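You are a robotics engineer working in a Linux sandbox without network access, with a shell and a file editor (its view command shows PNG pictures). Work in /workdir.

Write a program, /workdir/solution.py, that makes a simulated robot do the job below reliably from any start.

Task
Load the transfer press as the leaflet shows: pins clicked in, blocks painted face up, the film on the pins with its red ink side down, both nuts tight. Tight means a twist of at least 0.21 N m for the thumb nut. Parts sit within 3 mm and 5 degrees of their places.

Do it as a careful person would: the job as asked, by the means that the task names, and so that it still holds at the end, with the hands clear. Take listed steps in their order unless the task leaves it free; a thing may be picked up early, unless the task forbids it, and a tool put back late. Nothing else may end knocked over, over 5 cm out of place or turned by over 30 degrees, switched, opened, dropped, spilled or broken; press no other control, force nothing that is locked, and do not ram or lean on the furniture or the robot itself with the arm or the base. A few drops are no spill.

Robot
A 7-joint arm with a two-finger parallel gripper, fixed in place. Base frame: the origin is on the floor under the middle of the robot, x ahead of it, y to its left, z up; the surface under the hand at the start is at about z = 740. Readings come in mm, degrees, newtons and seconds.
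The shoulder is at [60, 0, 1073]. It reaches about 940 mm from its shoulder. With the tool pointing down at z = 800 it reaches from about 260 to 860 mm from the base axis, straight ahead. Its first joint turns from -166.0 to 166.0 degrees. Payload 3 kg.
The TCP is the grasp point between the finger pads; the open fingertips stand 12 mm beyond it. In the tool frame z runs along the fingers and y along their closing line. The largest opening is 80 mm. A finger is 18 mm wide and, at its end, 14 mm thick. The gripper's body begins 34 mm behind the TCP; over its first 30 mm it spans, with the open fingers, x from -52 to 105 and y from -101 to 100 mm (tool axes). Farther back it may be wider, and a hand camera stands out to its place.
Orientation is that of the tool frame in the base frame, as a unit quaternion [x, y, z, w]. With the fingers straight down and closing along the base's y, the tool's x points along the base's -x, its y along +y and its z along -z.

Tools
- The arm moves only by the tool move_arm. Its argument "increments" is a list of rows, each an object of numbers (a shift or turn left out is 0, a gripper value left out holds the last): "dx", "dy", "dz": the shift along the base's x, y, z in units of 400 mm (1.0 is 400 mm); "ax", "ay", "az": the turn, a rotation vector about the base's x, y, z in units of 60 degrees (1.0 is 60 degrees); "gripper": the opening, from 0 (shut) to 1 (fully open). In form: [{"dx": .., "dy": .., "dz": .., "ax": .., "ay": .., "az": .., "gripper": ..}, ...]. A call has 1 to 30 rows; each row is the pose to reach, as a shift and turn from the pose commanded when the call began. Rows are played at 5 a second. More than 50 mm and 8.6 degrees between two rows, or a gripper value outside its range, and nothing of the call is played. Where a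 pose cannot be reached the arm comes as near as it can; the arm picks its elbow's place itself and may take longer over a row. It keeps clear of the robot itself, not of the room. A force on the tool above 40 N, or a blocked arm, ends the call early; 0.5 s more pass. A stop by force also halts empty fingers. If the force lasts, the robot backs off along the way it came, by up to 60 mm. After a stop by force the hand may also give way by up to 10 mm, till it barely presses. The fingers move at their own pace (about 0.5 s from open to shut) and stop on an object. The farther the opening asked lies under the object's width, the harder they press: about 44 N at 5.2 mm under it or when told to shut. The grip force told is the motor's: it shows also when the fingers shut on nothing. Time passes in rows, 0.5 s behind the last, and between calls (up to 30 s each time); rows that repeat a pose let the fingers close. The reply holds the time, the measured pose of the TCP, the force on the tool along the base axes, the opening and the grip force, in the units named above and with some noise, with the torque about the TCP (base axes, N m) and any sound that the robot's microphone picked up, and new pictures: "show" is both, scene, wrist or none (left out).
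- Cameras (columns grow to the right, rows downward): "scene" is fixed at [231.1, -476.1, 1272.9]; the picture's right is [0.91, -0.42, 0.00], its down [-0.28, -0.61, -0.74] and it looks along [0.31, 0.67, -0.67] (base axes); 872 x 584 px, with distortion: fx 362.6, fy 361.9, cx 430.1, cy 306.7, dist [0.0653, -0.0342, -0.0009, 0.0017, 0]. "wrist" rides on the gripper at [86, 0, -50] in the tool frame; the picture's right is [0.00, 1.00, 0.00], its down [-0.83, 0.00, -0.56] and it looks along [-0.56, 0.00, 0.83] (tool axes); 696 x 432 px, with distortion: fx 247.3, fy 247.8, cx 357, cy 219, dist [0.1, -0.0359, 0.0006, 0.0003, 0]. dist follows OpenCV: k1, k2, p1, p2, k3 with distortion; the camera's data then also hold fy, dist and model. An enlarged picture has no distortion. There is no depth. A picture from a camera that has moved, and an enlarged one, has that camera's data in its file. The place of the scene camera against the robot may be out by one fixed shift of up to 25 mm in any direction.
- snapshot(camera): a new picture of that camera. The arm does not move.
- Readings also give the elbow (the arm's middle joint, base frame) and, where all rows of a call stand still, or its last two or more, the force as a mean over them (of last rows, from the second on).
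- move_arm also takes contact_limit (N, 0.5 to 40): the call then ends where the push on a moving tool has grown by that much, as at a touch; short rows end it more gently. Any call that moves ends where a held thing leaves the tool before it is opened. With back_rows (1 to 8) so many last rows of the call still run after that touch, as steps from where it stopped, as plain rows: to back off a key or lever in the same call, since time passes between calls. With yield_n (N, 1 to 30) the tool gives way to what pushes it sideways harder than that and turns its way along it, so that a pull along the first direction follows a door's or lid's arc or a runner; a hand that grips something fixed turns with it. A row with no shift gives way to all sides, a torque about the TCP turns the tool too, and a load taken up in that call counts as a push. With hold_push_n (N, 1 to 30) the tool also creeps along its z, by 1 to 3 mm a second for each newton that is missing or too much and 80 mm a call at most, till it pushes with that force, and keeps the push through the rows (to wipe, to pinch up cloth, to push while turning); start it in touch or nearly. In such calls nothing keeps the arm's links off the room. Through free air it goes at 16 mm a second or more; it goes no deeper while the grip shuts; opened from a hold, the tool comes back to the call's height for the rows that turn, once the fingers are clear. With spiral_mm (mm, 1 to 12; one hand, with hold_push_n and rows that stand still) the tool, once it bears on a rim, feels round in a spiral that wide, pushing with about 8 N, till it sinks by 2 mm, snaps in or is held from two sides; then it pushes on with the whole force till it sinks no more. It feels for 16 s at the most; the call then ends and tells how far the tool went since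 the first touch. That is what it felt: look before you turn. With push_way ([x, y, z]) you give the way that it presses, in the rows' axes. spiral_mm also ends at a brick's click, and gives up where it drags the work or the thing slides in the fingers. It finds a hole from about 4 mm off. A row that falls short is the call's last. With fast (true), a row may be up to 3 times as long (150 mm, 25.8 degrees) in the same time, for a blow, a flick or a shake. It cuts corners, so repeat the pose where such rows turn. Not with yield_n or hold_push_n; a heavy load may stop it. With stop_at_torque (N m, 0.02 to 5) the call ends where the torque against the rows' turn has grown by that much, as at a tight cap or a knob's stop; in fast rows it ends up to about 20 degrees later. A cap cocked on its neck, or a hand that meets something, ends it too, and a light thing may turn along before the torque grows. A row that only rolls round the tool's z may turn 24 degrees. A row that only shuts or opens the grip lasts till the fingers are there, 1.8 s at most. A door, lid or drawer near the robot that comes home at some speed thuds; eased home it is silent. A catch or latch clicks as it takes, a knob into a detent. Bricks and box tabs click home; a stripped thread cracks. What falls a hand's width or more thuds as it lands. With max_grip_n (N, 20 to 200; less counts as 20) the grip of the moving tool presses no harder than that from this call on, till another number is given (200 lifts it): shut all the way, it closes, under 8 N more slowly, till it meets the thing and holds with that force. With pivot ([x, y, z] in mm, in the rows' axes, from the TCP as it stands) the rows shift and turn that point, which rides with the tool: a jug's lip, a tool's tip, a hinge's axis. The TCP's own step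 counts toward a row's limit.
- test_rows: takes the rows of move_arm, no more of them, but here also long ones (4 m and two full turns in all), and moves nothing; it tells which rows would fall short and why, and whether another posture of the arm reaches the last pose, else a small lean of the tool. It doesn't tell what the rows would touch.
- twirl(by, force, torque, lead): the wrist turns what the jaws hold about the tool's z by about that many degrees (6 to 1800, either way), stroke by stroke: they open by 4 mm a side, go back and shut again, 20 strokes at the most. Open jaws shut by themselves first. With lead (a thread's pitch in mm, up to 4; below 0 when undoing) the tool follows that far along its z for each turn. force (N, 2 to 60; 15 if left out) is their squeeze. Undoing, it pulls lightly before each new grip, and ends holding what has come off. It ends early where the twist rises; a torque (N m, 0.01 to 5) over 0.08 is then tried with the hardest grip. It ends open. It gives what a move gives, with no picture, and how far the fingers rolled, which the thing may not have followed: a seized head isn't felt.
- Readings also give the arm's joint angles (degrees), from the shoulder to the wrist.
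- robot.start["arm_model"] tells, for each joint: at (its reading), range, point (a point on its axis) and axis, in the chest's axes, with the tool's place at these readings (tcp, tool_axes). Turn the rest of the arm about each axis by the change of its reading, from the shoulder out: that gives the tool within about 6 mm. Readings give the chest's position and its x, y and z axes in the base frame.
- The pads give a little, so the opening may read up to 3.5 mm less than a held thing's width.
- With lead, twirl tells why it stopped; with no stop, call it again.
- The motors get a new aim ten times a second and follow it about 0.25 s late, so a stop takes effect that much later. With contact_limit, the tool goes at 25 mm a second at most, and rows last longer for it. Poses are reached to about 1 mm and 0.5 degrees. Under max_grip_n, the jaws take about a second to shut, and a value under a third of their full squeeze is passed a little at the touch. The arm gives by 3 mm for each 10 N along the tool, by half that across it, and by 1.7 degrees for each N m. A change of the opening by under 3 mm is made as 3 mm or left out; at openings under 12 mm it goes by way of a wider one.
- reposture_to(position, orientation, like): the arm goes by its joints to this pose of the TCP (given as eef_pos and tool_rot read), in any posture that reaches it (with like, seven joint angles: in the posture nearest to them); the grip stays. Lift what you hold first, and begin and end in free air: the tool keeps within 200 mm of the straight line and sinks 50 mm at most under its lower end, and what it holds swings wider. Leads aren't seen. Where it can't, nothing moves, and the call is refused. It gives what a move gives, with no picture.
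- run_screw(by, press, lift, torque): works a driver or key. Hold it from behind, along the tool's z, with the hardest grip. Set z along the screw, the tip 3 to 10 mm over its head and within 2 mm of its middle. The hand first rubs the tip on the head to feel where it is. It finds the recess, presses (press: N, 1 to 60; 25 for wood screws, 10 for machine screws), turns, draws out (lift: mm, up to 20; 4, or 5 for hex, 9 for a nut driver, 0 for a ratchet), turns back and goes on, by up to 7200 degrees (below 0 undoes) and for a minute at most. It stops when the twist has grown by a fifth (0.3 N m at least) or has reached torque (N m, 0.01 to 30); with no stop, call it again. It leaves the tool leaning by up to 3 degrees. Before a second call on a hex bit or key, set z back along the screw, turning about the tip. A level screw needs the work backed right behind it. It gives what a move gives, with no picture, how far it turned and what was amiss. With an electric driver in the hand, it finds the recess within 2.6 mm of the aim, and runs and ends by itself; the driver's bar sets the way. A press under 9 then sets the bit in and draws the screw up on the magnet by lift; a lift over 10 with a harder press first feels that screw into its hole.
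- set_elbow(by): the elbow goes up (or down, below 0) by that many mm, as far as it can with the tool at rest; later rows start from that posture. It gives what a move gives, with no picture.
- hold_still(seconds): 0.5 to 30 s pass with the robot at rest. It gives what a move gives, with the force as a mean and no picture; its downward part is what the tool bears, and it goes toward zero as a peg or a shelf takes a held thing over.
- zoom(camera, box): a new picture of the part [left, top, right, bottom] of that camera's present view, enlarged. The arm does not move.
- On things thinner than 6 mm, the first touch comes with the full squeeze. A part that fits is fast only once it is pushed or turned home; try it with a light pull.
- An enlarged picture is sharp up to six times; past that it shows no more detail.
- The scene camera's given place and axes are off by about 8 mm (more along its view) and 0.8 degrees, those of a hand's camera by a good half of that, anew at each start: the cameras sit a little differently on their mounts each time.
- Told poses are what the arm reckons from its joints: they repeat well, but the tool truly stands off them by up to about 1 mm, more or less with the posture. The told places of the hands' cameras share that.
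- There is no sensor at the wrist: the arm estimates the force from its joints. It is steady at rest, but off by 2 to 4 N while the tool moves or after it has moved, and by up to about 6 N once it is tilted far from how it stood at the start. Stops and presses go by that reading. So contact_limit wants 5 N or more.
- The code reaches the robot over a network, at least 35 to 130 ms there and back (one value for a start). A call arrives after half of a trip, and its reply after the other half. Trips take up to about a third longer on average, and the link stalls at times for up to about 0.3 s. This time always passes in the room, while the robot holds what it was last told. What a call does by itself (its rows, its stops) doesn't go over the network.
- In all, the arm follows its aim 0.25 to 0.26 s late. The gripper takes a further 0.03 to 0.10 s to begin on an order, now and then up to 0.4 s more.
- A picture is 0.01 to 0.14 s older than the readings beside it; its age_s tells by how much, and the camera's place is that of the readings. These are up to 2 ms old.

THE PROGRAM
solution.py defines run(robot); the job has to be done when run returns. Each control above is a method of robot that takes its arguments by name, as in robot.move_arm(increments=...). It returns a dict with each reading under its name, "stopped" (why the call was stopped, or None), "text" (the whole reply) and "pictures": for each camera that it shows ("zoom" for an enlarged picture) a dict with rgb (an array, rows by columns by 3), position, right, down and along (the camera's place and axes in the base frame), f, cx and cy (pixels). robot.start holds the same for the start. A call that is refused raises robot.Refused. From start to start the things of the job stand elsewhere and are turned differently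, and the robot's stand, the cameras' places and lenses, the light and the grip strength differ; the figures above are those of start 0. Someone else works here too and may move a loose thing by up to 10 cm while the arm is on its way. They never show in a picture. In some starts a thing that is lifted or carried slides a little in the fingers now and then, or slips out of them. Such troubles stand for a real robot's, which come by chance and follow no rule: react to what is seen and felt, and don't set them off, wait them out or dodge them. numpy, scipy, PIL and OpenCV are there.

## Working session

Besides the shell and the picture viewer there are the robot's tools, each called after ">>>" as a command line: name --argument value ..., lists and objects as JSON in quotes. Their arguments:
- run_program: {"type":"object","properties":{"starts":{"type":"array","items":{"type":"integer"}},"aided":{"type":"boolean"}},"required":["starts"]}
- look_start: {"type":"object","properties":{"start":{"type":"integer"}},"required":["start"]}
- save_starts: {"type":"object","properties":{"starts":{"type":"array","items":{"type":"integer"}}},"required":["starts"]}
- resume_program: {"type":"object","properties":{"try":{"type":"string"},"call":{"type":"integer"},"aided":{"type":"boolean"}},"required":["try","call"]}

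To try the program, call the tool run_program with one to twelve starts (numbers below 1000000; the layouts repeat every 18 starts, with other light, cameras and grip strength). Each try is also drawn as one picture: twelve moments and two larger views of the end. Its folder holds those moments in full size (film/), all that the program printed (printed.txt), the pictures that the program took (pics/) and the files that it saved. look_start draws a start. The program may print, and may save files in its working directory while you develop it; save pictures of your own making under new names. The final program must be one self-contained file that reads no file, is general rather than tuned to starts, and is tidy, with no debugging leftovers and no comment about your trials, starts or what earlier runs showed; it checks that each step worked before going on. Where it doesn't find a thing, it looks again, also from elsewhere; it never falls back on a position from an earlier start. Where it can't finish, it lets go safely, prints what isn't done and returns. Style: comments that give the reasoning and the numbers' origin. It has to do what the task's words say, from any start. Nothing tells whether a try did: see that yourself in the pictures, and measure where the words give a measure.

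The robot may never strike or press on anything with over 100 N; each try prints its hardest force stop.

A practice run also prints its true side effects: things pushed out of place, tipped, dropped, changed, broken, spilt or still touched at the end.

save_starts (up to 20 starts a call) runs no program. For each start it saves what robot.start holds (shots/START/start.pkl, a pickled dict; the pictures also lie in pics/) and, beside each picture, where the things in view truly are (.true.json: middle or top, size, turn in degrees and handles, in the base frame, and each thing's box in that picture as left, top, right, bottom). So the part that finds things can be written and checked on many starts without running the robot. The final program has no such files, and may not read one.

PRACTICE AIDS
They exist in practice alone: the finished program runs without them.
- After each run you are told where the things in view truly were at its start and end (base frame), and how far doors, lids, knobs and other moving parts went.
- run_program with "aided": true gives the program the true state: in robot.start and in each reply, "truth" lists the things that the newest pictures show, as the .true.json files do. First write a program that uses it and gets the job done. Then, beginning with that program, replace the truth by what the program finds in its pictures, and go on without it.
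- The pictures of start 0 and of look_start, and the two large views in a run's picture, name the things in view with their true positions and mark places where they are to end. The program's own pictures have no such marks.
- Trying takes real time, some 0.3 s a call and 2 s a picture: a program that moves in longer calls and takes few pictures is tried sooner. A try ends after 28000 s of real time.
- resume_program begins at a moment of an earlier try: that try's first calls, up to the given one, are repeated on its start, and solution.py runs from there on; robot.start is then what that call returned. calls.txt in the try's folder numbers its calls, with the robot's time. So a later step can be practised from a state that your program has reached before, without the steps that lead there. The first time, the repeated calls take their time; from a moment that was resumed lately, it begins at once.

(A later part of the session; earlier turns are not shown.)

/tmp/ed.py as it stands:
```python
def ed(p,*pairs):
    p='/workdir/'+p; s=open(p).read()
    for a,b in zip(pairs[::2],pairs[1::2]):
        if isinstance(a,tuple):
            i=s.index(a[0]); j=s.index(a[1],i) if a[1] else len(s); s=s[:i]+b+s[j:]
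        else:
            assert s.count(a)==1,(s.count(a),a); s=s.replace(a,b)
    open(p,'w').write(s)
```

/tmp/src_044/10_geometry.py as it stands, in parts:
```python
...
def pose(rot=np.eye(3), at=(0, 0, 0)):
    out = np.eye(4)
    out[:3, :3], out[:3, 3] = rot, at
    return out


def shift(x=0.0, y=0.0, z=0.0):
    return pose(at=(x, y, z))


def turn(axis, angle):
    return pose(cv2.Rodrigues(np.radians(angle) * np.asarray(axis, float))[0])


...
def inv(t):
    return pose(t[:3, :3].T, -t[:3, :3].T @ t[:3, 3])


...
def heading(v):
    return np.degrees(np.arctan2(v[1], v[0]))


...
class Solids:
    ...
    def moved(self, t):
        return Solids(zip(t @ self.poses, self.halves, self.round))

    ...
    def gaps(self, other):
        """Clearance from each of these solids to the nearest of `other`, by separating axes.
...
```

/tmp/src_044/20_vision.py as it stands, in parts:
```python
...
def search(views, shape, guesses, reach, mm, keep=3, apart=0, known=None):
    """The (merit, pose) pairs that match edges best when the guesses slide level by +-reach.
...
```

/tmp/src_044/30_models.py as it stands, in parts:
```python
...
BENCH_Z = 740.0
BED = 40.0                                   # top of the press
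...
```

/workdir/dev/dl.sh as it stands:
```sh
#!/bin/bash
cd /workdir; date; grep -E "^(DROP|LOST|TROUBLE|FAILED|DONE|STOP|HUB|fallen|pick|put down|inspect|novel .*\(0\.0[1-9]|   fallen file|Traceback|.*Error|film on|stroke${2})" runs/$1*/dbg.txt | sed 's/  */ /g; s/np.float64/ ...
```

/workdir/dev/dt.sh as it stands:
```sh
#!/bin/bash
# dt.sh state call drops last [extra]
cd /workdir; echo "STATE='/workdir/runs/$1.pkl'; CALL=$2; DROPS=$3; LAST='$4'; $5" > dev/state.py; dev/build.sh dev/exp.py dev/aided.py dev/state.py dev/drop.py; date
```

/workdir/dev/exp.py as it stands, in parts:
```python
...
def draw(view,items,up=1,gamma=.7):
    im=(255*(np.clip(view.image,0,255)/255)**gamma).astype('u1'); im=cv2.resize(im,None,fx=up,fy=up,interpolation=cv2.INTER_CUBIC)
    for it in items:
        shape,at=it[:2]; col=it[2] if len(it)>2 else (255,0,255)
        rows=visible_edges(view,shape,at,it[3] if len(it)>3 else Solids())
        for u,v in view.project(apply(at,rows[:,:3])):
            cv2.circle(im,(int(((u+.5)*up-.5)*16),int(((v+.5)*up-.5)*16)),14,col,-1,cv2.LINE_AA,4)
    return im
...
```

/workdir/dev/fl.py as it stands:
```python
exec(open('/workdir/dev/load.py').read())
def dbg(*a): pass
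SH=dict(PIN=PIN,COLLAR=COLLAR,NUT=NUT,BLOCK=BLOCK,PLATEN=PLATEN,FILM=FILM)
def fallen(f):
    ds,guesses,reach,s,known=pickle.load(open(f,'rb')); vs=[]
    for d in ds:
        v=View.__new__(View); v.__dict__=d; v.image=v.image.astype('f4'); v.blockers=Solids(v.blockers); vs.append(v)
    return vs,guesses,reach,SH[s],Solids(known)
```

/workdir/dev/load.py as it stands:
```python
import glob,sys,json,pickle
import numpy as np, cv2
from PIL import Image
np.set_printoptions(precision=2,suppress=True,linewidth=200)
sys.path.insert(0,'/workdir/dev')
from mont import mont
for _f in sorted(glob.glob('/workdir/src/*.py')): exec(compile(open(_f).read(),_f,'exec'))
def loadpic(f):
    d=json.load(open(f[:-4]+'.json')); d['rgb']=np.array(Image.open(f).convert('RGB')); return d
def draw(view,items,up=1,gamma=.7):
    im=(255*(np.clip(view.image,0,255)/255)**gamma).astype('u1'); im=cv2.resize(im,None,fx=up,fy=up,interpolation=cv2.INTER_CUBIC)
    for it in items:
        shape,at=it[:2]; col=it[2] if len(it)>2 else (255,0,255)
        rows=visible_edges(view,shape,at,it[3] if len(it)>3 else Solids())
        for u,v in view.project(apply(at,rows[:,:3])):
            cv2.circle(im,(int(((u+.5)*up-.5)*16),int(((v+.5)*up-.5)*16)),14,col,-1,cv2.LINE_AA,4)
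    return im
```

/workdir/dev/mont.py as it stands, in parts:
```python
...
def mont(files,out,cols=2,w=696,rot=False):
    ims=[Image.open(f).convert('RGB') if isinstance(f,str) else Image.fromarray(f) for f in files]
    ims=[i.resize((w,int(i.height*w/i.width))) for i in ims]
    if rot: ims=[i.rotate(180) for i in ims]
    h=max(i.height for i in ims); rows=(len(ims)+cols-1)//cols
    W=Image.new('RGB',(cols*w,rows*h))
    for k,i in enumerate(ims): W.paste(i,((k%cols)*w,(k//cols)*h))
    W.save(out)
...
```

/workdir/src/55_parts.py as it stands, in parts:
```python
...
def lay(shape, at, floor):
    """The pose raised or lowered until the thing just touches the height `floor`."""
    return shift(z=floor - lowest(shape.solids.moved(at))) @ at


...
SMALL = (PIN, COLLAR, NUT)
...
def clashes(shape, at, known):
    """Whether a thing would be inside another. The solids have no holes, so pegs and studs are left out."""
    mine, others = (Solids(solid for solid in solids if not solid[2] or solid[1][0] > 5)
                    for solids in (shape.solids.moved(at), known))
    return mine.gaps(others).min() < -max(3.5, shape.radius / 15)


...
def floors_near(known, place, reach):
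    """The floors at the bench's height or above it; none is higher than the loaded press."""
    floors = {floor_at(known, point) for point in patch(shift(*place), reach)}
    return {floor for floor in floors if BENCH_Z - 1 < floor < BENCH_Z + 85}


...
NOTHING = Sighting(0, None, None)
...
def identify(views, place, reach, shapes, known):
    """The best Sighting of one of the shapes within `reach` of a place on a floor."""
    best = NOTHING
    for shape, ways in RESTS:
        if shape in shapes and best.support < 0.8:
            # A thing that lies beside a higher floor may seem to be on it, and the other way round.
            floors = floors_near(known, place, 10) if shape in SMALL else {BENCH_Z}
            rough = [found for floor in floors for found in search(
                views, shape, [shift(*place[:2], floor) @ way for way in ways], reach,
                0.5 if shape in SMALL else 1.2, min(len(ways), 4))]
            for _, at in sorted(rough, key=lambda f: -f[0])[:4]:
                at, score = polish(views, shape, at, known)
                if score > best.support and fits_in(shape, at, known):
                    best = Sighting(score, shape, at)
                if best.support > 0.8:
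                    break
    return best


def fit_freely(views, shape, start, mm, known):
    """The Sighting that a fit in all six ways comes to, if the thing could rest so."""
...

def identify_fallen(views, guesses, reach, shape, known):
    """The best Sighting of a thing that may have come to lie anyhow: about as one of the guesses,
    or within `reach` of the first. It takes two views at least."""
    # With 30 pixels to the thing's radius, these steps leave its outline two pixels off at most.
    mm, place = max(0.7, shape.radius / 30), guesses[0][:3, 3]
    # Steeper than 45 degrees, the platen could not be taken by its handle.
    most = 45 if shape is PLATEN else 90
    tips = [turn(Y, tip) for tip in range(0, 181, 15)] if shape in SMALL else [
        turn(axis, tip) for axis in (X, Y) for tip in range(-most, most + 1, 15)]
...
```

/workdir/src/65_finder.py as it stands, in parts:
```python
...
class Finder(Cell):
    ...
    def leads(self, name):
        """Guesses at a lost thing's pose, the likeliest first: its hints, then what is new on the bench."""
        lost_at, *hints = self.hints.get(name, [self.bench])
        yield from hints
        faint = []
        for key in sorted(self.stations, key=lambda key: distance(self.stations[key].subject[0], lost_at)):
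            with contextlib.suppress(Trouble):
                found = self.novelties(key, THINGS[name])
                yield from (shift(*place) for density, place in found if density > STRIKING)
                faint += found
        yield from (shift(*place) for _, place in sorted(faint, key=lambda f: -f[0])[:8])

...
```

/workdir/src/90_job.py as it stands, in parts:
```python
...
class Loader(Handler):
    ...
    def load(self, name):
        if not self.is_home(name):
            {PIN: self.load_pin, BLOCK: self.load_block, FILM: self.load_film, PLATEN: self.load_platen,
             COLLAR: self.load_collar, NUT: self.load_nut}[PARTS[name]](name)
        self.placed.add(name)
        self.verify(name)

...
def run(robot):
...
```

```bash
cd /workdir; cat > /tmp/t5.py <<'E'
exec(open('/workdir/dev/fl.py').read())
import time
P=pickle.load(open('/workdir/runs/044_start100/state_load_film.pkl','rb'))['press']
def rel(at): r=inv(P)@at; return np.r_[r[:3,3],heading(r[:3,0]),r[:3,2]]
for f,x in (('054',72.9),('053',76.9),('049',36.5)):
    vs,guesses,reach,shape,known=fallen('/workdir/runs/%s_start100/fallen_0.pkl'%f)
    at=P@shift(x,-11.3,137.8)
    while shape.solids.moved(at).gaps(known).min()>1: at=shift(z=-2)@at
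    print(rel(at)); mm=shape.radius/30
    s=fit_freely(vs,shape,at,mm,known); print('free',s.support,s.shape and rel(s.at))
    t=time.time(); s=identify_fallen(vs,[at],reach,shape,known); print(time.time()-t,s.support,rel(s.at).round(2))
E
python3 /tmp/t5.py; sed -n 1,80p src/10_geometry.py | grep -n "^def " 
```

```text
[ 72.9 -11.3 117.8   0.    0.    0.    1. ]
free 0 None
10.082439661026001 0.3355179265562787 [ 66.59  39.86  97.24 178.46   0.03   0.05   1.  ]
[ 76.9 -11.3 117.8   0.    0.    0.    1. ]
free 0.4494000998383156 [ 73.93  -7.3  117.96  -0.4   -0.08   0.12   0.99]
8.577327489852905 0.7686799867086249 [ 73.46  -8.85 110.86 179.9   -0.24  -0.01   0.97]
[ 36.5 -11.3 117.8   0.    0.    0.    1. ]
free 0 None
1.7462515830993652 0.8437477436029501 [ 26.27 -11.75 103.5   10.74  -0.21   0.05   0.98]
18:def pose(rot=np.eye(3), at=(0, 0, 0)):
24:def shift(x=0.0, y=0.0, z=0.0):
28:def turn(axis, angle):
32:def twist(v):
37:def untwist(t):
41:def inv(t):
45:def apply(t, points):
49:def unit(v):
54:def angle_between(a, b):
58:def heading(v):
62:def distance(a, b):
66:def about(point, motion):
71:def swing(a, b):
79:def between(a, b, part):
```

```bash
cd /workdir; cat > /tmp/t5.py <<'E'
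exec(open('/workdir/dev/fl.py').read())
import time
P=pickle.load(open('/workdir/runs/044_start100/state_load_film.pkl','rb'))['press']
def rel(at): r=inv(P)@at; return np.r_[r[:3,3],heading(r[:3,0]),r[:3,2]]
for f,x in (('054',72.9),('053',76.9),('049',36.5)):
    vs,guesses,reach,shape,known=fallen('/workdir/runs/%s_start100/fallen_0.pkl'%f)
    at=P@shift(x,-11.3,137.8)
    for reach in (20,35):
        t=time.time(); s=identify_fallen(vs,[at],reach,shape,known); print(reach,time.time()-t,s.support,rel(s.at).round(2))
    mm=shape.radius/30
    for tip in (-30,-15,0,15,30):
        a=at@turn(Y,tip)
        while shape.solids.moved(a).gaps(known).min()>1: a=shift(z=-2)@a
        s=fit_freely(vs,shape,a,mm,known); print('  ',rel(a).round(2),'%.2f'%s.support,s.shape and rel(s.at))
E
python3 /tmp/t5.py; grep -n -A42 "^def search" src/20_vision.py
```

```text
20 8.683812618255615 0.7783431421029079 [ 72.51 -11.74 110.63 179.53  -0.24  -0.02   0.97]
35 6.8862481117248535 0.7779655925475208 [ 72.51 -11.74 110.63 179.53  -0.24  -0.02   0.97]
   [ 72.9  -11.3  137.8    0.    -0.5   -0.     0.87] 0.00 None
   [ 72.9  -11.3  115.8    0.    -0.26  -0.     0.97] 0.78 [ 72.51 -11.75 110.63  -0.46  -0.24  -0.02   0.97]
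   [ 72.9 -11.3 117.8   0.    0.    0.    1. ] 0.00 None
   [ 72.9  -11.3  131.8    0.     0.26   0.     0.97] 0.00 None
   [ 72.9  -11.3  137.8    0.     0.5    0.     0.87] 0.34 [ 65.72  -9.83 115.12  -3.51   0.49   0.11   0.86]
20 8.318453788757324 0.7840922737269187 [ 73.45  -9.07 110.99 179.98  -0.24  -0.02   0.97]
35 7.953776121139526 0.7840922737269187 [ 73.45  -9.07 110.99 179.98  -0.24  -0.02   0.97]
   [ 76.9  -11.3  137.8    0.    -0.5   -0.     0.87] 0.00 None
   [ 76.9  -11.3  115.8    0.    -0.26  -0.     0.97] 0.78 [ 73.45  -9.07 110.99  -0.02  -0.24  -0.02   0.97]
   [ 76.9 -11.3 117.8   0.    0.    0.    1. ] 0.45 [ 73.93  -7.3  117.96  -0.4   -0.08   0.12   0.99]
   [ 76.9  -11.3  131.8    0.     0.26   0.     0.97] 0.00 None
   [ 76.9  -11.3  137.8    0.     0.5    0.     0.87] 0.00 None
20 1.5627868175506592 0.8437477436029501 [ 26.27 -11.75 103.5   10.74  -0.21   0.05   0.98]
35 1.5760846138000488 0.8437477436029501 [ 26.27 -11.75 103.5   10.74  -0.21   0.05   0.98]
   [ 36.5  -11.3  137.8    0.    -0.5   -0.     0.87] 0.62 [ 26.65 -12.83 107.52  10.72  -0.19  -0.14   0.97]
   [ 36.5  -11.3  115.8    0.    -0.26  -0.     0.97] 0.85 [ 26.28 -11.75 103.5   10.74  -0.21   0.05   0.98]
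   [ 36.5 -11.3 117.8   0.    0.    0.    1. ] 0.00 None
   [ 36.5  -11.3  137.8    0.     0.26   0.     0.97] 0.00 None
   [ 36.5  -11.3  137.8    0.     0.5    0.     0.87] 0.00 None
150:def search(views, shape, guesses, reach, mm, keep=3, apart=0, known=None):
151-    """The (merit, pose) pairs that match edges best when the guesses slide level by +-reach.
152-
153-    They are different guesses, or with `apart` places at least that far from one another."""
154-    span, gap = int(reach / mm), int(apart / mm)
155-    edges, sighted = sum(np.array(match(view, shape, guesses, span, mm, known)) for view in views)
156-    # A glimpse of a few samples proves little, hence the extra count below the line.
157-    merits = edges / (sighted + 25)
158-    found = []
159-    for _ in range(keep):
160-        i, v, u = np.unravel_index(merits.argmax(), merits.shape)
161-        found.append((merits[i, v, u], shift((u - span) * mm, (v - span) * mm) @ guesses[i]))
162-        merits[np.s_[:, max(0, v - gap):v + gap, max(0, u - gap):u + gap] if apart else i] = 0
163-    return found
164-
165-
166-def seek_edges(view, points, tangents, reach):
167-    """Look across each model edge, +-reach pixels, for the picture's edge.
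168-
169-    Returns the pixel found, the edge's normal there, and how clear the edge is (0 to 1)."""
170-    uv = view.project(points)
171-    along = unit(view.project(points + 0.2 * tangents) - uv)
172-    normal = along[:, ::-1] * (1, -1)
173-    offsets = np.arange(-np.ceil(reach) - 2, np.ceil(reach) + 2.1, 0.5)
174-    strips = [sample(view.image, (uv + side * along)[:, None] + offsets[:, None] * normal[:, None])
175-              for side in (-2, 0, 2)]
176-    profile = sum(strips) / 3
177-    level = cv2.blur(profile.mean(2), (9, 1))[:, 2:-2] + 25
178-    step = np.sqrt(((profile[:, 4:] - profile[:, :-4]) ** 2).mean(2)) / 2
179-    sideways = np.sqrt(((strips[2] - strips[0])[:, 2:-2] ** 2).mean(2)) / 4
180-    offsets = offsets[2:-2]
181-    clear = np.maximum(step - sideways, 0) / level
182-    clear = clear / (clear + HALF_EDGE / 2)
183-    peak = (step[:, 1:-1] >= step[:, :-2]) & (step[:, 1:-1] > step[:, 2:])
184-    merit = clear[:, 1:-1] * peak * np.exp(-(offsets[1:-1] / reach) ** 2)
185-    rows, k = np.arange(len(uv)), merit.argmax(1) + 1
186-    before, top, after = step[rows, k - 1], step[rows, k], step[rows, k + 1]
187-    offset = offsets[k] + 0.25 * np.clip((after - before) / np.maximum(2 * top - before - after, 1e-6), -1, 1)
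188-    return uv + offset[:, None] * normal, normal, clear[rows, k] * (merit.max(1) > 0)
189-
190-
191-def visible_edges(view, shape, at, blockers):
192-    rows = shape.outline(at, view.eye, blockers + view.blockers)
```

```bash
cd /workdir; cat > /tmp/t5.py <<'E'
exec(open('/workdir/dev/fl.py').read())
import time
P=pickle.load(open('/workdir/runs/044_start100/state_load_film.pkl','rb'))['press']
def rel(at): r=inv(P)@at; return np.r_[r[:3,3],heading(r[:3,0]),r[:3,2]]
for f,x in (('054',72.9),('053',76.9),('049',36.5)):
    vs,guesses,reach,shape,known=fallen('/workdir/runs/%s_start100/fallen_0.pkl'%f)
    at=P@shift(x,-11.3,61)
    for reach in (50,70):
        t=time.time(); s=identify_fallen(vs,[at],reach,shape,known); print(reach,time.time()-t,s.support,rel(s.at).round(2))
E
python3 /tmp/t5.py
```

```text
50 6.816146612167358 0.7779655925475208 [ 72.51 -11.74 110.63 179.53  -0.24  -0.02   0.97]
70 8.585869789123535 0.7784532881461369 [ 72.51 -11.73 110.61  -0.47  -0.24  -0.01   0.97]
50 7.411964416503906 0.7686799867086249 [ 73.46  -8.85 110.86 179.9   -0.24  -0.01   0.97]
70 7.542267322540283 0.7686799867086249 [ 73.46  -8.85 110.86 179.9   -0.24  -0.01   0.97]
50 1.6763639450073242 0.8437477436029501 [ 26.27 -11.75 103.5   10.74  -0.21   0.05   0.98]
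70 1.7439911365509033 0.8437477436029501 [ 26.27 -11.75 103.5   10.74  -0.21   0.05   0.98]
```

```bash
cd /workdir; python3 - <<'E'
exec(open('/tmp/ed.py').read())
ed('src/65_finder.py',
'''        yield from hints
''','''        yield from hints
        # The platen is too broad and heavy to go far from where it falls.
        if name == "platen":
            yield shift(*lost_at[:2, 3], BENCH_Z + BED + 20)
''')
E
dev/dt.sh 044_start100/state_load_film 372 "{'platen':[85.,180.,135.]}" platen
```

```text
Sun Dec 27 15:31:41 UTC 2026
```

>>> resume_program --try "044_start100" --call 372 --aided true

```text
start 100: the program ran to its end; ended at 814 s after 103 calls; force stops 0; side effects: none; picture: runs/055_start100/film.png
truly, at the start (base frame, mm): white painting block middle [516.0, 199.0, 749.0], turned -51.0 degrees; yellow painting block middle [626.0, 104.0, 749.0], turned -107.0 degrees; blue painting block middle [439.0, 281.0, 749.0], turned 51.0 degrees; pressure collar middle [308.0, 491.0, 745.0], turned 169.0 degrees; pressure collar middle [460.0, 577.0, 745.0], turned 122.0 degrees; mounted film middle [424.0, 488.0, 823.0], turned -40.0 degrees; press platen middle [805.0, 56.0, 761.0], turned 43.0 degrees; register pin middle [487.0, 135.0, 747.0], turned 75.0 degrees; thumb nut middle [313.0, 326.0, 752.0], turned 25.0 degrees; register pin middle [399.0, 216.0, 747.0], turned -26.0 degrees; thumb nut middle [566.0, 167.0, 748.0], turned -171.0 degrees
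truly, at the end (base frame, mm): white painting block middle [550.0, 332.0, 789.0], turned -45.0 degrees; yellow painting block middle [596.0, 285.0, 789.0], turned 135.0 degrees; blue painting block middle [643.0, 238.0, 789.0], turned 135.0 degrees; pressure collar middle [308.0, 491.0, 745.0], turned 169.0 degrees; pressure collar middle [460.0, 577.0, 745.0], turned 122.0 degrees; mounted film middle [592.0, 282.0, 799.0], turned -45.0 degrees; press platen middle [647.0, 233.0, 849.0], turned -45.0 degrees; register pin middle [671.0, 289.0, 789.0], turned -126.0 degrees; thumb nut middle [313.0, 326.0, 752.0], turned 25.0 degrees; register pin middle [600.0, 359.0, 789.0], turned -114.0 degrees; thumb nut middle [566.0, 167.0, 748.0], turned -171.0 degrees; brown mailer left inner wall middle [842.0, -40.0, 741.0], turned to -0.0 degrees (shut 90.0, open 0.0); brown mailer left wall top middle [865.0, -62.0, 741.0], turned to -0.0 degrees (shut 90.0, open 0.0); brown mailer left outer wall middle [887.0, -85.0, 741.0], turned to -0.0 degrees (shut 90.0, open 0.0); brown mailer left front ear middle [839.0, -148.0, 741.0], turned to -0.0 degrees (shut 90.0, open 0.0); brown mailer left back ear middle [950.0, -36.0, 741.0], turned to 0.0 degrees (shut 90.0, open 0.0)
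truly, parts that move: brown mailer left inner wall turns from 90 (shut) to 0 (open) degrees: -0 at the start, -0 to -0 on the way, -0 at the end; brown mailer left wall top turns from 90 (shut) to 0 (open) degrees: -0 at the start, -0 to -0 on the way, -0 at the end; brown mailer left back ear turns from 90 (shut) to 0 (open) degrees: 0 at the start, 0 to 0 on the way, 0 at the end; brown mailer left outer wall turns from 90 (shut) to 0 (open) degrees: -0 at the start, -0 to -0 on the way, -0 at the end; brown mailer left lid wing turns from 90 (shut) to 0 (open) degrees: 0 at the start, 0 to 0 on the way, 0 at the end; brown mailer left front ear turns from 90 (shut) to 0 (open) degrees: -0 at the start, -0 to -0 on the way, -0 at the end
Trouble with the platen: a move ended early (dev drop).
```

```bash
cd /workdir; dev/dl.sh 055 '|beside|verify'
```

```text
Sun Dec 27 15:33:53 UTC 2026
inspect 1 0.93 ('PLATEN', ([309.43, -25.02, 20.96, 88.3 , 0. , 0. , 1. ]))
pick platen [309.43 -25.02 20.96 88.3 0. 0. 1. ] tool [309.43 -25.02 33.76 -91.7 0. 0. -1. ] cost 0.0 open 31.0 
beside [ 289.6 -10.95 63.82 -179.87 -0. -0. -1. ]
DROP platen call 398 true [([73.0, -11.0, 109.0], 0)]
TROUBLE platen a move ended early (dev drop)
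LOST platen [ 77.7 -11.24 137.38 -1.14 0.01 0. 1. ]
inspect 1 0 None
inspect 2 0 None
 fallen file 0
fallen 0.36 [38.9 40.68 97.26 3.64 -0.13 -0.11 0.99]
novel press (0.011, [110.0, 45.0, 46.0])
inspect 1 0 None
inspect 2 0 None
 fallen file 1
fallen 0.44 [49.45 68.58 82.68 -0.46 -0.02 -0.13 0.99]
inspect 1 0 None
inspect 2 0 None
 fallen file 2
fallen 0 None
inspect 1 0.22 ('PLATEN', ([380.27, -74.01, 21. , 89.87, 0. , 0. , 1. ]))
inspect 2 0.12 ('PLATEN', ([380.28, -76.96, 21. , 89.84, 0. , 0. , 1. ]))
 fallen file 3
fallen 0 None
FAILED platen survey wanted
```

```bash
cd /workdir; cat > /tmp/t5.py <<'E'
exec(open('/workdir/dev/fl.py').read())
import time
P=pickle.load(open('/workdir/runs/044_start100/state_load_film.pkl','rb'))['press']
def rel(at): r=inv(P)@at; return np.r_[r[:3,3],heading(r[:3,0]),r[:3,2]]
vs,guesses,reach,shape,known=fallen('/workdir/runs/055_start100/fallen_0.pkl')
mm, place = max(0.7, shape.radius / 30), guesses[0][:3, 3]
tips=[turn(axis, tip) for axis in (X, Y) for tip in range(-45, 46, 15)]
print(floors_near(known, place, shape.radius))
res=[]
for floor in floors_near(known, place, shape.radius):
    ways = [[shift(*place[:2], floor) @ turn(Z, yaw) @ way for yaw in range(0, 360, 6)] for way in (lay(shape, tip, 0) for tip in tips)]
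    for w in ways: res+= [(m,floor,at) for m,at in search(vs,shape,w,reach,mm,1)]
res.sort(key=lambda r:-r[0])
for m,floor,at in res[:14]:
    s=fit_freely(vs,shape,at,mm,known)
    print('%.3f'%m,floor,rel(at).round(2),clashes(shape,at,known),'%.1f'%shape.solids.moved(at).gaps(known).min(),'%.2f'%s.support)
T=P@shift(72.5,-11.5,110.6)@turn(Y,-14)
print(search(vs,shape,[T],10,mm,1)[0][0], fit_freely(vs,shape,T,mm,known).support)
fs=[]
for i,v in enumerate(vs): cv2.imwrite('/tmp/f%d.png'%i,draw(v,[(shape,T),(shape,res[0][2],(0,255,255))])[...,::-1]); fs.append('/tmp/f%d.png'%i)
import subprocess; subprocess.run(['python3','dev/mont.py','/tmp/m.png','2','700']+fs)
E
python3 /tmp/t5.py; grep -n -B1 -A8 "^PLATEN" src/30_models.py
```

```text
{np.float64(800.0), np.float64(745.0), np.float64(740.0), np.float64(780.0)}
0.324 740.0 [  44.85   41.33   85.19 -177.     -0.5    -0.03    0.87] True -47.9 0.00
0.322 745.0 [61.28 70.9  35.9   3.   -0.01  0.26  0.97] True -33.4 0.00
0.322 745.0 [  61.28   70.9    35.9  -177.     -0.01    0.26    0.97] True -33.4 0.00
0.321 740.0 [41.56 44.62 85.19  3.   -0.5  -0.03  0.87] True -49.5 0.00
0.320 745.0 [  44.85   41.33   90.19 -177.     -0.5    -0.03    0.87] True -52.2 0.00
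0.320 740.0 [  64.56   74.19   30.9  -177.     -0.01    0.26    0.97] True -38.3 0.00
0.320 740.0 [ 44.85  54.47  21.   177.     0.     0.     1.  ] True -27.9 0.00
0.320 740.0 [ 44.85  54.47  21.   177.     0.     0.     1.  ] True -27.9 0.00
0.319 745.0 [44.85 41.33 90.19  3.   -0.5  -0.03  0.87] True -52.2 0.00
0.319 740.0 [64.56 74.19 30.9   3.   -0.01  0.26  0.97] True -38.3 0.00
0.319 745.0 [ 41.56  51.19  26.   177.     0.     0.     1.  ] True -22.5 0.00
0.319 745.0 [ 41.56  51.19  26.   177.     0.     0.     1.  ] True -22.5 0.00
0.317 800.0 [ 74.42  70.9  145.19 -15.     0.48  -0.13   0.87] False 20.2 0.00
0.316 780.0 [  31.71   41.33   94.97 -177.     -0.26   -0.01    0.97] True -19.9 0.00
0.33257124 0.8213514787172987
54-HELD_BLOCK = Shape(BLOCK.solids, [BLOCK.edges, rectangle((-22.4, 22.4), (-34.9, 34.9), 5, 2.5)])
55:PLATEN = Shape([box((-134, 134), (-41, 41), (-21, -3.5)), box((-34.5, 34.5), (-10, 10), (-3.5, 21))],
56-               [rectangle((-134, 134), (-40.8, 40.8), -3.5, 5), cage((-34.5, 34.5), (-10, 10), (-3.5, 19), 3),
57-                ring(4.7, -3.5, 24, -119), ring(4.7, -3.5, 24, 119)])
58-BOARD = Shape([box((-80, 80), (-60, 60), (-8, 8))], [rectangle((-80, 80), (-60, 60), 8, 4)])
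59-HOLDER = Shape([box((-106, 106), (-35, 35), (-16, -6)), box((-106, 106), (-7, 7), (-6, 16))],
60-               [rectangle((-106, 106), (-35, 35), -6, 4), rectangle((-106, 106), (-7, 7), 16, 4)])
61-# The film lies in its x-y plane with the holes towards +y and the red side towards -z.
62-FILM_HOLE_Y = 60.0
63-FILM = Shape([box((-100, 100), (-73, 73), (-1, 1))],
```

View /tmp/m.png

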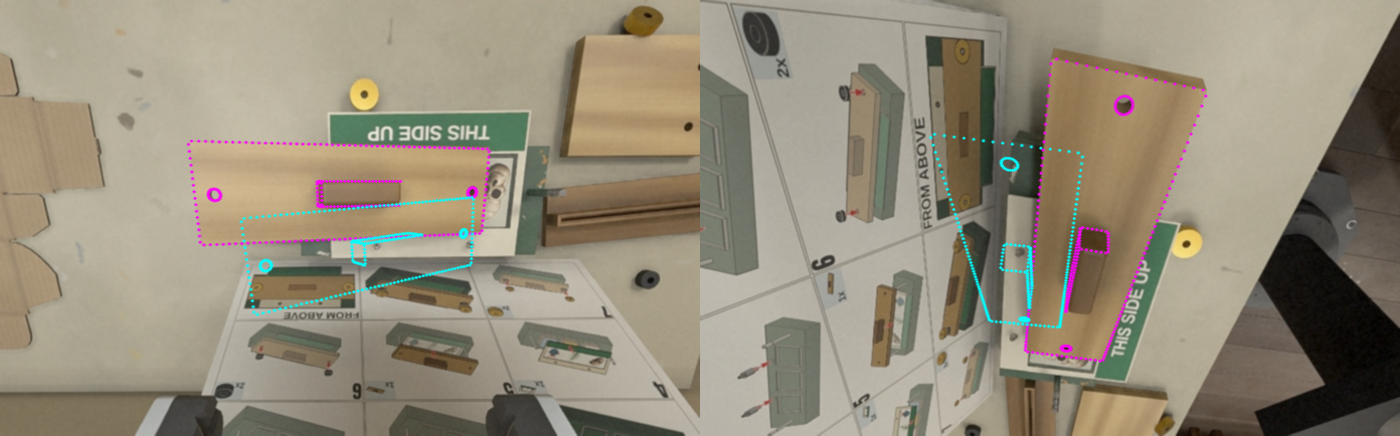

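```bash
cd /workdir; python3 - <<'E'
exec(open('/tmp/ed.py').read())
ed('src/65_finder.py',
'''            yield shift(*lost_at[:2, 3], BENCH_Z + BED + 20)
''','''            yield shift(z=BENCH_Z + BED + 20 - lost_at[2, 3]) @ lost_at
''')
ed('src/55_parts.py',
'''def identify_fallen(''','''def dropped(shape, at, known):
    """Where a thing first touches something if it falls straight down from high over a pose."""
    falling = (shift(z=BENCH_Z + height - at[2, 3]) @ at for height in range(200, 0, -3))
    return next((at for at in falling if shape.solids.moved(at).gaps(known).min() < 2), at)


def identify_fallen(''',
'''    best = NOTHING
    for start in itertools.chain(guesses, rough):
''','''    # A coarse search can hardly tell a large part's outline from the leaflet's print.
    straight = (dropped(shape, guesses[0] @ tip, known) for tip in tips if shape not in SMALL)
    best = NOTHING
    for start in itertools.chain(guesses, straight, rough):
''')
E
cat > /tmp/t5.py <<'E'
exec(open('/workdir/dev/fl.py').read())
import time
P=pickle.load(open('/workdir/runs/044_start100/state_load_film.pkl','rb'))['press']
def rel(at): r=inv(P)@at; return np.r_[r[:3,3],heading(r[:3,0]),r[:3,2]]
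for f,x in (('055',77.7),('054',72.9),('053',76.9),('049',36.5)):
    vs,guesses,reach,shape,known=fallen('/workdir/runs/%s_start100/fallen_0.pkl'%f)
    at=P@shift(x,-11.3,60)@turn(Z,-1)
    t=time.time(); s=identify_fallen(vs,[at],reach,shape,known); print(reach,time.time()-t,s.support,rel(s.at).round(2))
E
python3 /tmp/t5.py; dev/dt.sh 044_start100/state_load_film 372 "{'platen':[85.,180.,135.]}" platen
```

```text
70.0 14.531476497650146 0.821581306319788 [ 72.44 -12.1  109.97   0.29  -0.24  -0.     0.97]
70.0 11.544275522232056 0.7783606364629669 [ 72.51 -11.74 110.63  -0.47  -0.24  -0.02   0.97]
70.0 11.851381778717041 0.7847390962278569 [ 73.45  -9.07 110.99  -0.02  -0.24  -0.02   0.97]
70.0 2.7965402603149414 0.8443272854083893 [ 26.27 -11.75 103.49  10.74  -0.21   0.05   0.98]
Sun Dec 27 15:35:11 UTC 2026
```

>>> resume_program --try "044_start100" --call 372 --aided true

```text
start 100: the program ran to its end; ended at 965 s after 193 calls; force stops 0; side effects: none; picture: runs/056_start100/film.png
truly, at the start (base frame, mm): white painting block middle [516.0, 199.0, 749.0], turned -51.0 degrees; yellow painting block middle [626.0, 104.0, 749.0], turned -107.0 degrees; blue painting block middle [439.0, 281.0, 749.0], turned 51.0 degrees; pressure collar middle [308.0, 491.0, 745.0], turned 169.0 degrees; pressure collar middle [460.0, 577.0, 745.0], turned 122.0 degrees; mounted film middle [424.0, 488.0, 823.0], turned -40.0 degrees; press platen middle [805.0, 56.0, 761.0], turned 43.0 degrees; register pin middle [487.0, 135.0, 747.0], turned 75.0 degrees; thumb nut middle [313.0, 326.0, 752.0], turned 25.0 degrees; register pin middle [399.0, 216.0, 747.0], turned -26.0 degrees; thumb nut middle [566.0, 167.0, 748.0], turned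 -171.0 degrees
truly, at the end (base frame, mm): white painting block middle [550.0, 332.0, 789.0], turned -45.0 degrees; yellow painting block middle [596.0, 285.0, 789.0], turned 135.0 degrees; blue painting block middle [643.0, 238.0, 789.0], turned 135.0 degrees; pressure collar middle [308.0, 491.0, 745.0], turned 169.0 degrees; pressure collar middle [460.0, 577.0, 745.0], turned 122.0 degrees; mounted film middle [518.0, 244.0, 779.0], turned -65.0 degrees; press platen middle [659.0, 92.0, 761.0], turned -4.0 degrees; register pin middle [671.0, 289.0, 789.0], turned -126.0 degrees; thumb nut middle [313.0, 326.0, 752.0], turned 25.0 degrees; register pin middle [600.0, 359.0, 789.0], turned -114.0 degrees; thumb nut middle [566.0, 169.0, 748.0], turned -170.0 degrees; transfer press middle [604.0, 293.0, 789.0], turned -45.0 degrees; leaflet middle [722.0, 411.0, 873.0], turned -45.0 degrees; fittings board middle [349.0, 391.0, 748.0], turned -45.0 degrees; film holder middle [424.0, 488.0, 756.0], turned -39.0 degrees
truly, parts that move: brown mailer left inner wall turns from 90 (shut) to 0 (open) degrees: -0 at the start, -0 to -0 on the way, -0 at the end; brown mailer left wall top turns from 90 (shut) to 0 (open) degrees: -0 at the start, -0 to -0 on the way, -0 at the end; brown mailer left back ear turns from 90 (shut) to 0 (open) degrees: 0 at the start, 0 to 0 on the way, 0 at the end; brown mailer left outer wall turns from 90 (shut) to 0 (open) degrees: -0 at the start, -0 to -0 on the way, -0 at the end; brown mailer left lid wing turns from 90 (shut) to 0 (open) degrees: 0 at the start, 0 to 0 on the way, 0 at the end; brown mailer left front ear turns from 90 (shut) to 0 (open) degrees: -0 at the start, -0 to -0 on the way, -0 at the end
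Trouble with the platen: a move ended early (dev drop).
Trouble with the platen: a move ended early (dev drop).
Trouble with the platen: there is no way to take hold of the film.
Trouble with the platen: there is no way to take hold of the film.
Trouble with the platen: there is no way to take hold of the film.
```

```bash
cd /workdir; dev/dl.sh 056 '|beside|verify'
```

```text
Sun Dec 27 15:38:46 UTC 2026
inspect 1 0.93 ('PLATEN', ([309.71, -25.03, 20.98, 88.29, 0. , 0. , 1. ]))
pick platen [309.71 -25.03 20.98 88.29 0. 0. 1. ] tool [309.71 -25.03 33.78 -91.71 0. 0. -1. ] cost 0.0 open 31.0 
beside [ 289.67 -11.07 64.2 -179.96 0. 0.01 -1. ]
DROP platen call 399 true [([75.0, -10.0, 110.0], -1)]
TROUBLE platen a move ended early (dev drop)
LOST platen [ 77.8 -10.72 138.2 -0.59 0. 0. 1. ]
inspect 1 0 None
inspect 2 0 None
 fallen file 0
fallen 0.83 [ 75.57 -10.27 110.52 -0.35 -0.24 0. 0.97]
inspect 1 0 None
inspect 2 0 None
 fallen file 1
fallen 0.83 [ 75.24 -10.04 110.85 -0.34 -0.25 -0. 0.97]
pick platen [ 75.24 -10.04 110.85 -0.34 -0.25 -0. 0.97] tool [ 73.07 -10.06 123.33 179.7 0. 0. -1. ] cost 2.04 open 30.0 
put down platen [310.19 -22.15 21.04 88.84 0. 0. 1. ] tool [310.21 -21.16 33.67 -91.16 -0.01 -0.25 -0.97] 4.1
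film on press 0.98 [-0.79 0.59 -0.13 -0.05 -0.09 0.02]
film on press 0.98 [-0.55 0.65 -0.2 -0.09 -0.09 0.09]
inspect 1 0.93 ('PLATEN', ([310.63, -22.99, 21. , 89.27, 0. , 0. , 1. ]))
pick platen [310.63 -22.99 21. 89.27 0. 0. 1. ] tool [310.63 -22.99 33.8 -90.73 0. 0. -1. ] cost 0.0 open 31.0 
beside [289.69 -11. 63.97 179.78 0. 0. -1. ]
DROP platen call 477 true [([181.0, -102.0, 21.0], 41)]
TROUBLE platen a move ended early (dev drop)
LOST platen [163.59 -10.41 136.73 -1.21 0.01 -0.01 1. ]
inspect 1 0.56 ('PLATEN', ([179.52, -98.38, 21.01, 43.36, 0. , 0. , 1. ]))
inspect 2 0.52 ('PLATEN', ([179.72, -98.88, 21.01, 43.22, 0. , 0. , 1. ]))
inspect 3 0.82 ('PLATEN', ([ 181.81, -100.92, 21.09, -138.05, 0. , 0. , 1. ]))
film on press 0.34 [ 6.27 19.06 -0.39 0.28 -0.39 -19.5 ]
inspect 1 0 None
inspect 2 0 None
 fallen file 2
fallen 0.47 [ -9.17 -9.01 57.7 -178.59 0.05 0.02 1. ]
inspect 1 0.87 ('HOLDER', ([-264.24, 8.62, 15.99, -173.79, 0. , 0. , 1. ]))
novel press (0.039, [62.0, -86.0, 8.0])
inspect 1 0 None
inspect 2 0 None
 fallen file 3
fallen 0.96 [-25.75 -94.93 39.73 -19.88 -0. -0.36 0.93]
TROUBLE platen there is no way to take hold of the film
inspect 1 0.93 ('PLATEN', ([ 179.89, -102.77, 21. , -138.57, 0. , 0. , 1. ]))
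inspect 1 0 None
inspect 2 0 None
 fallen file 4
fallen 0.97 [-27.2 -95.28 39.22 -20.33 0. -0.36 0.93]
TROUBLE platen there is no way to take hold of the film
inspect 1 0.93 ('PLATEN', ([ 180.27, -102.82, 21. , -138.59, 0. , 0. , 1. ]))
inspect 1 0 None
inspect 2 0 None
 fallen file 5
fallen 0.97 [-27.16 -95.36 39.93 -20.4 -0. -0.36 0.93]
TROUBLE platen there is no way to take hold of the film
FAILED platen there is no way to take hold of the film
```

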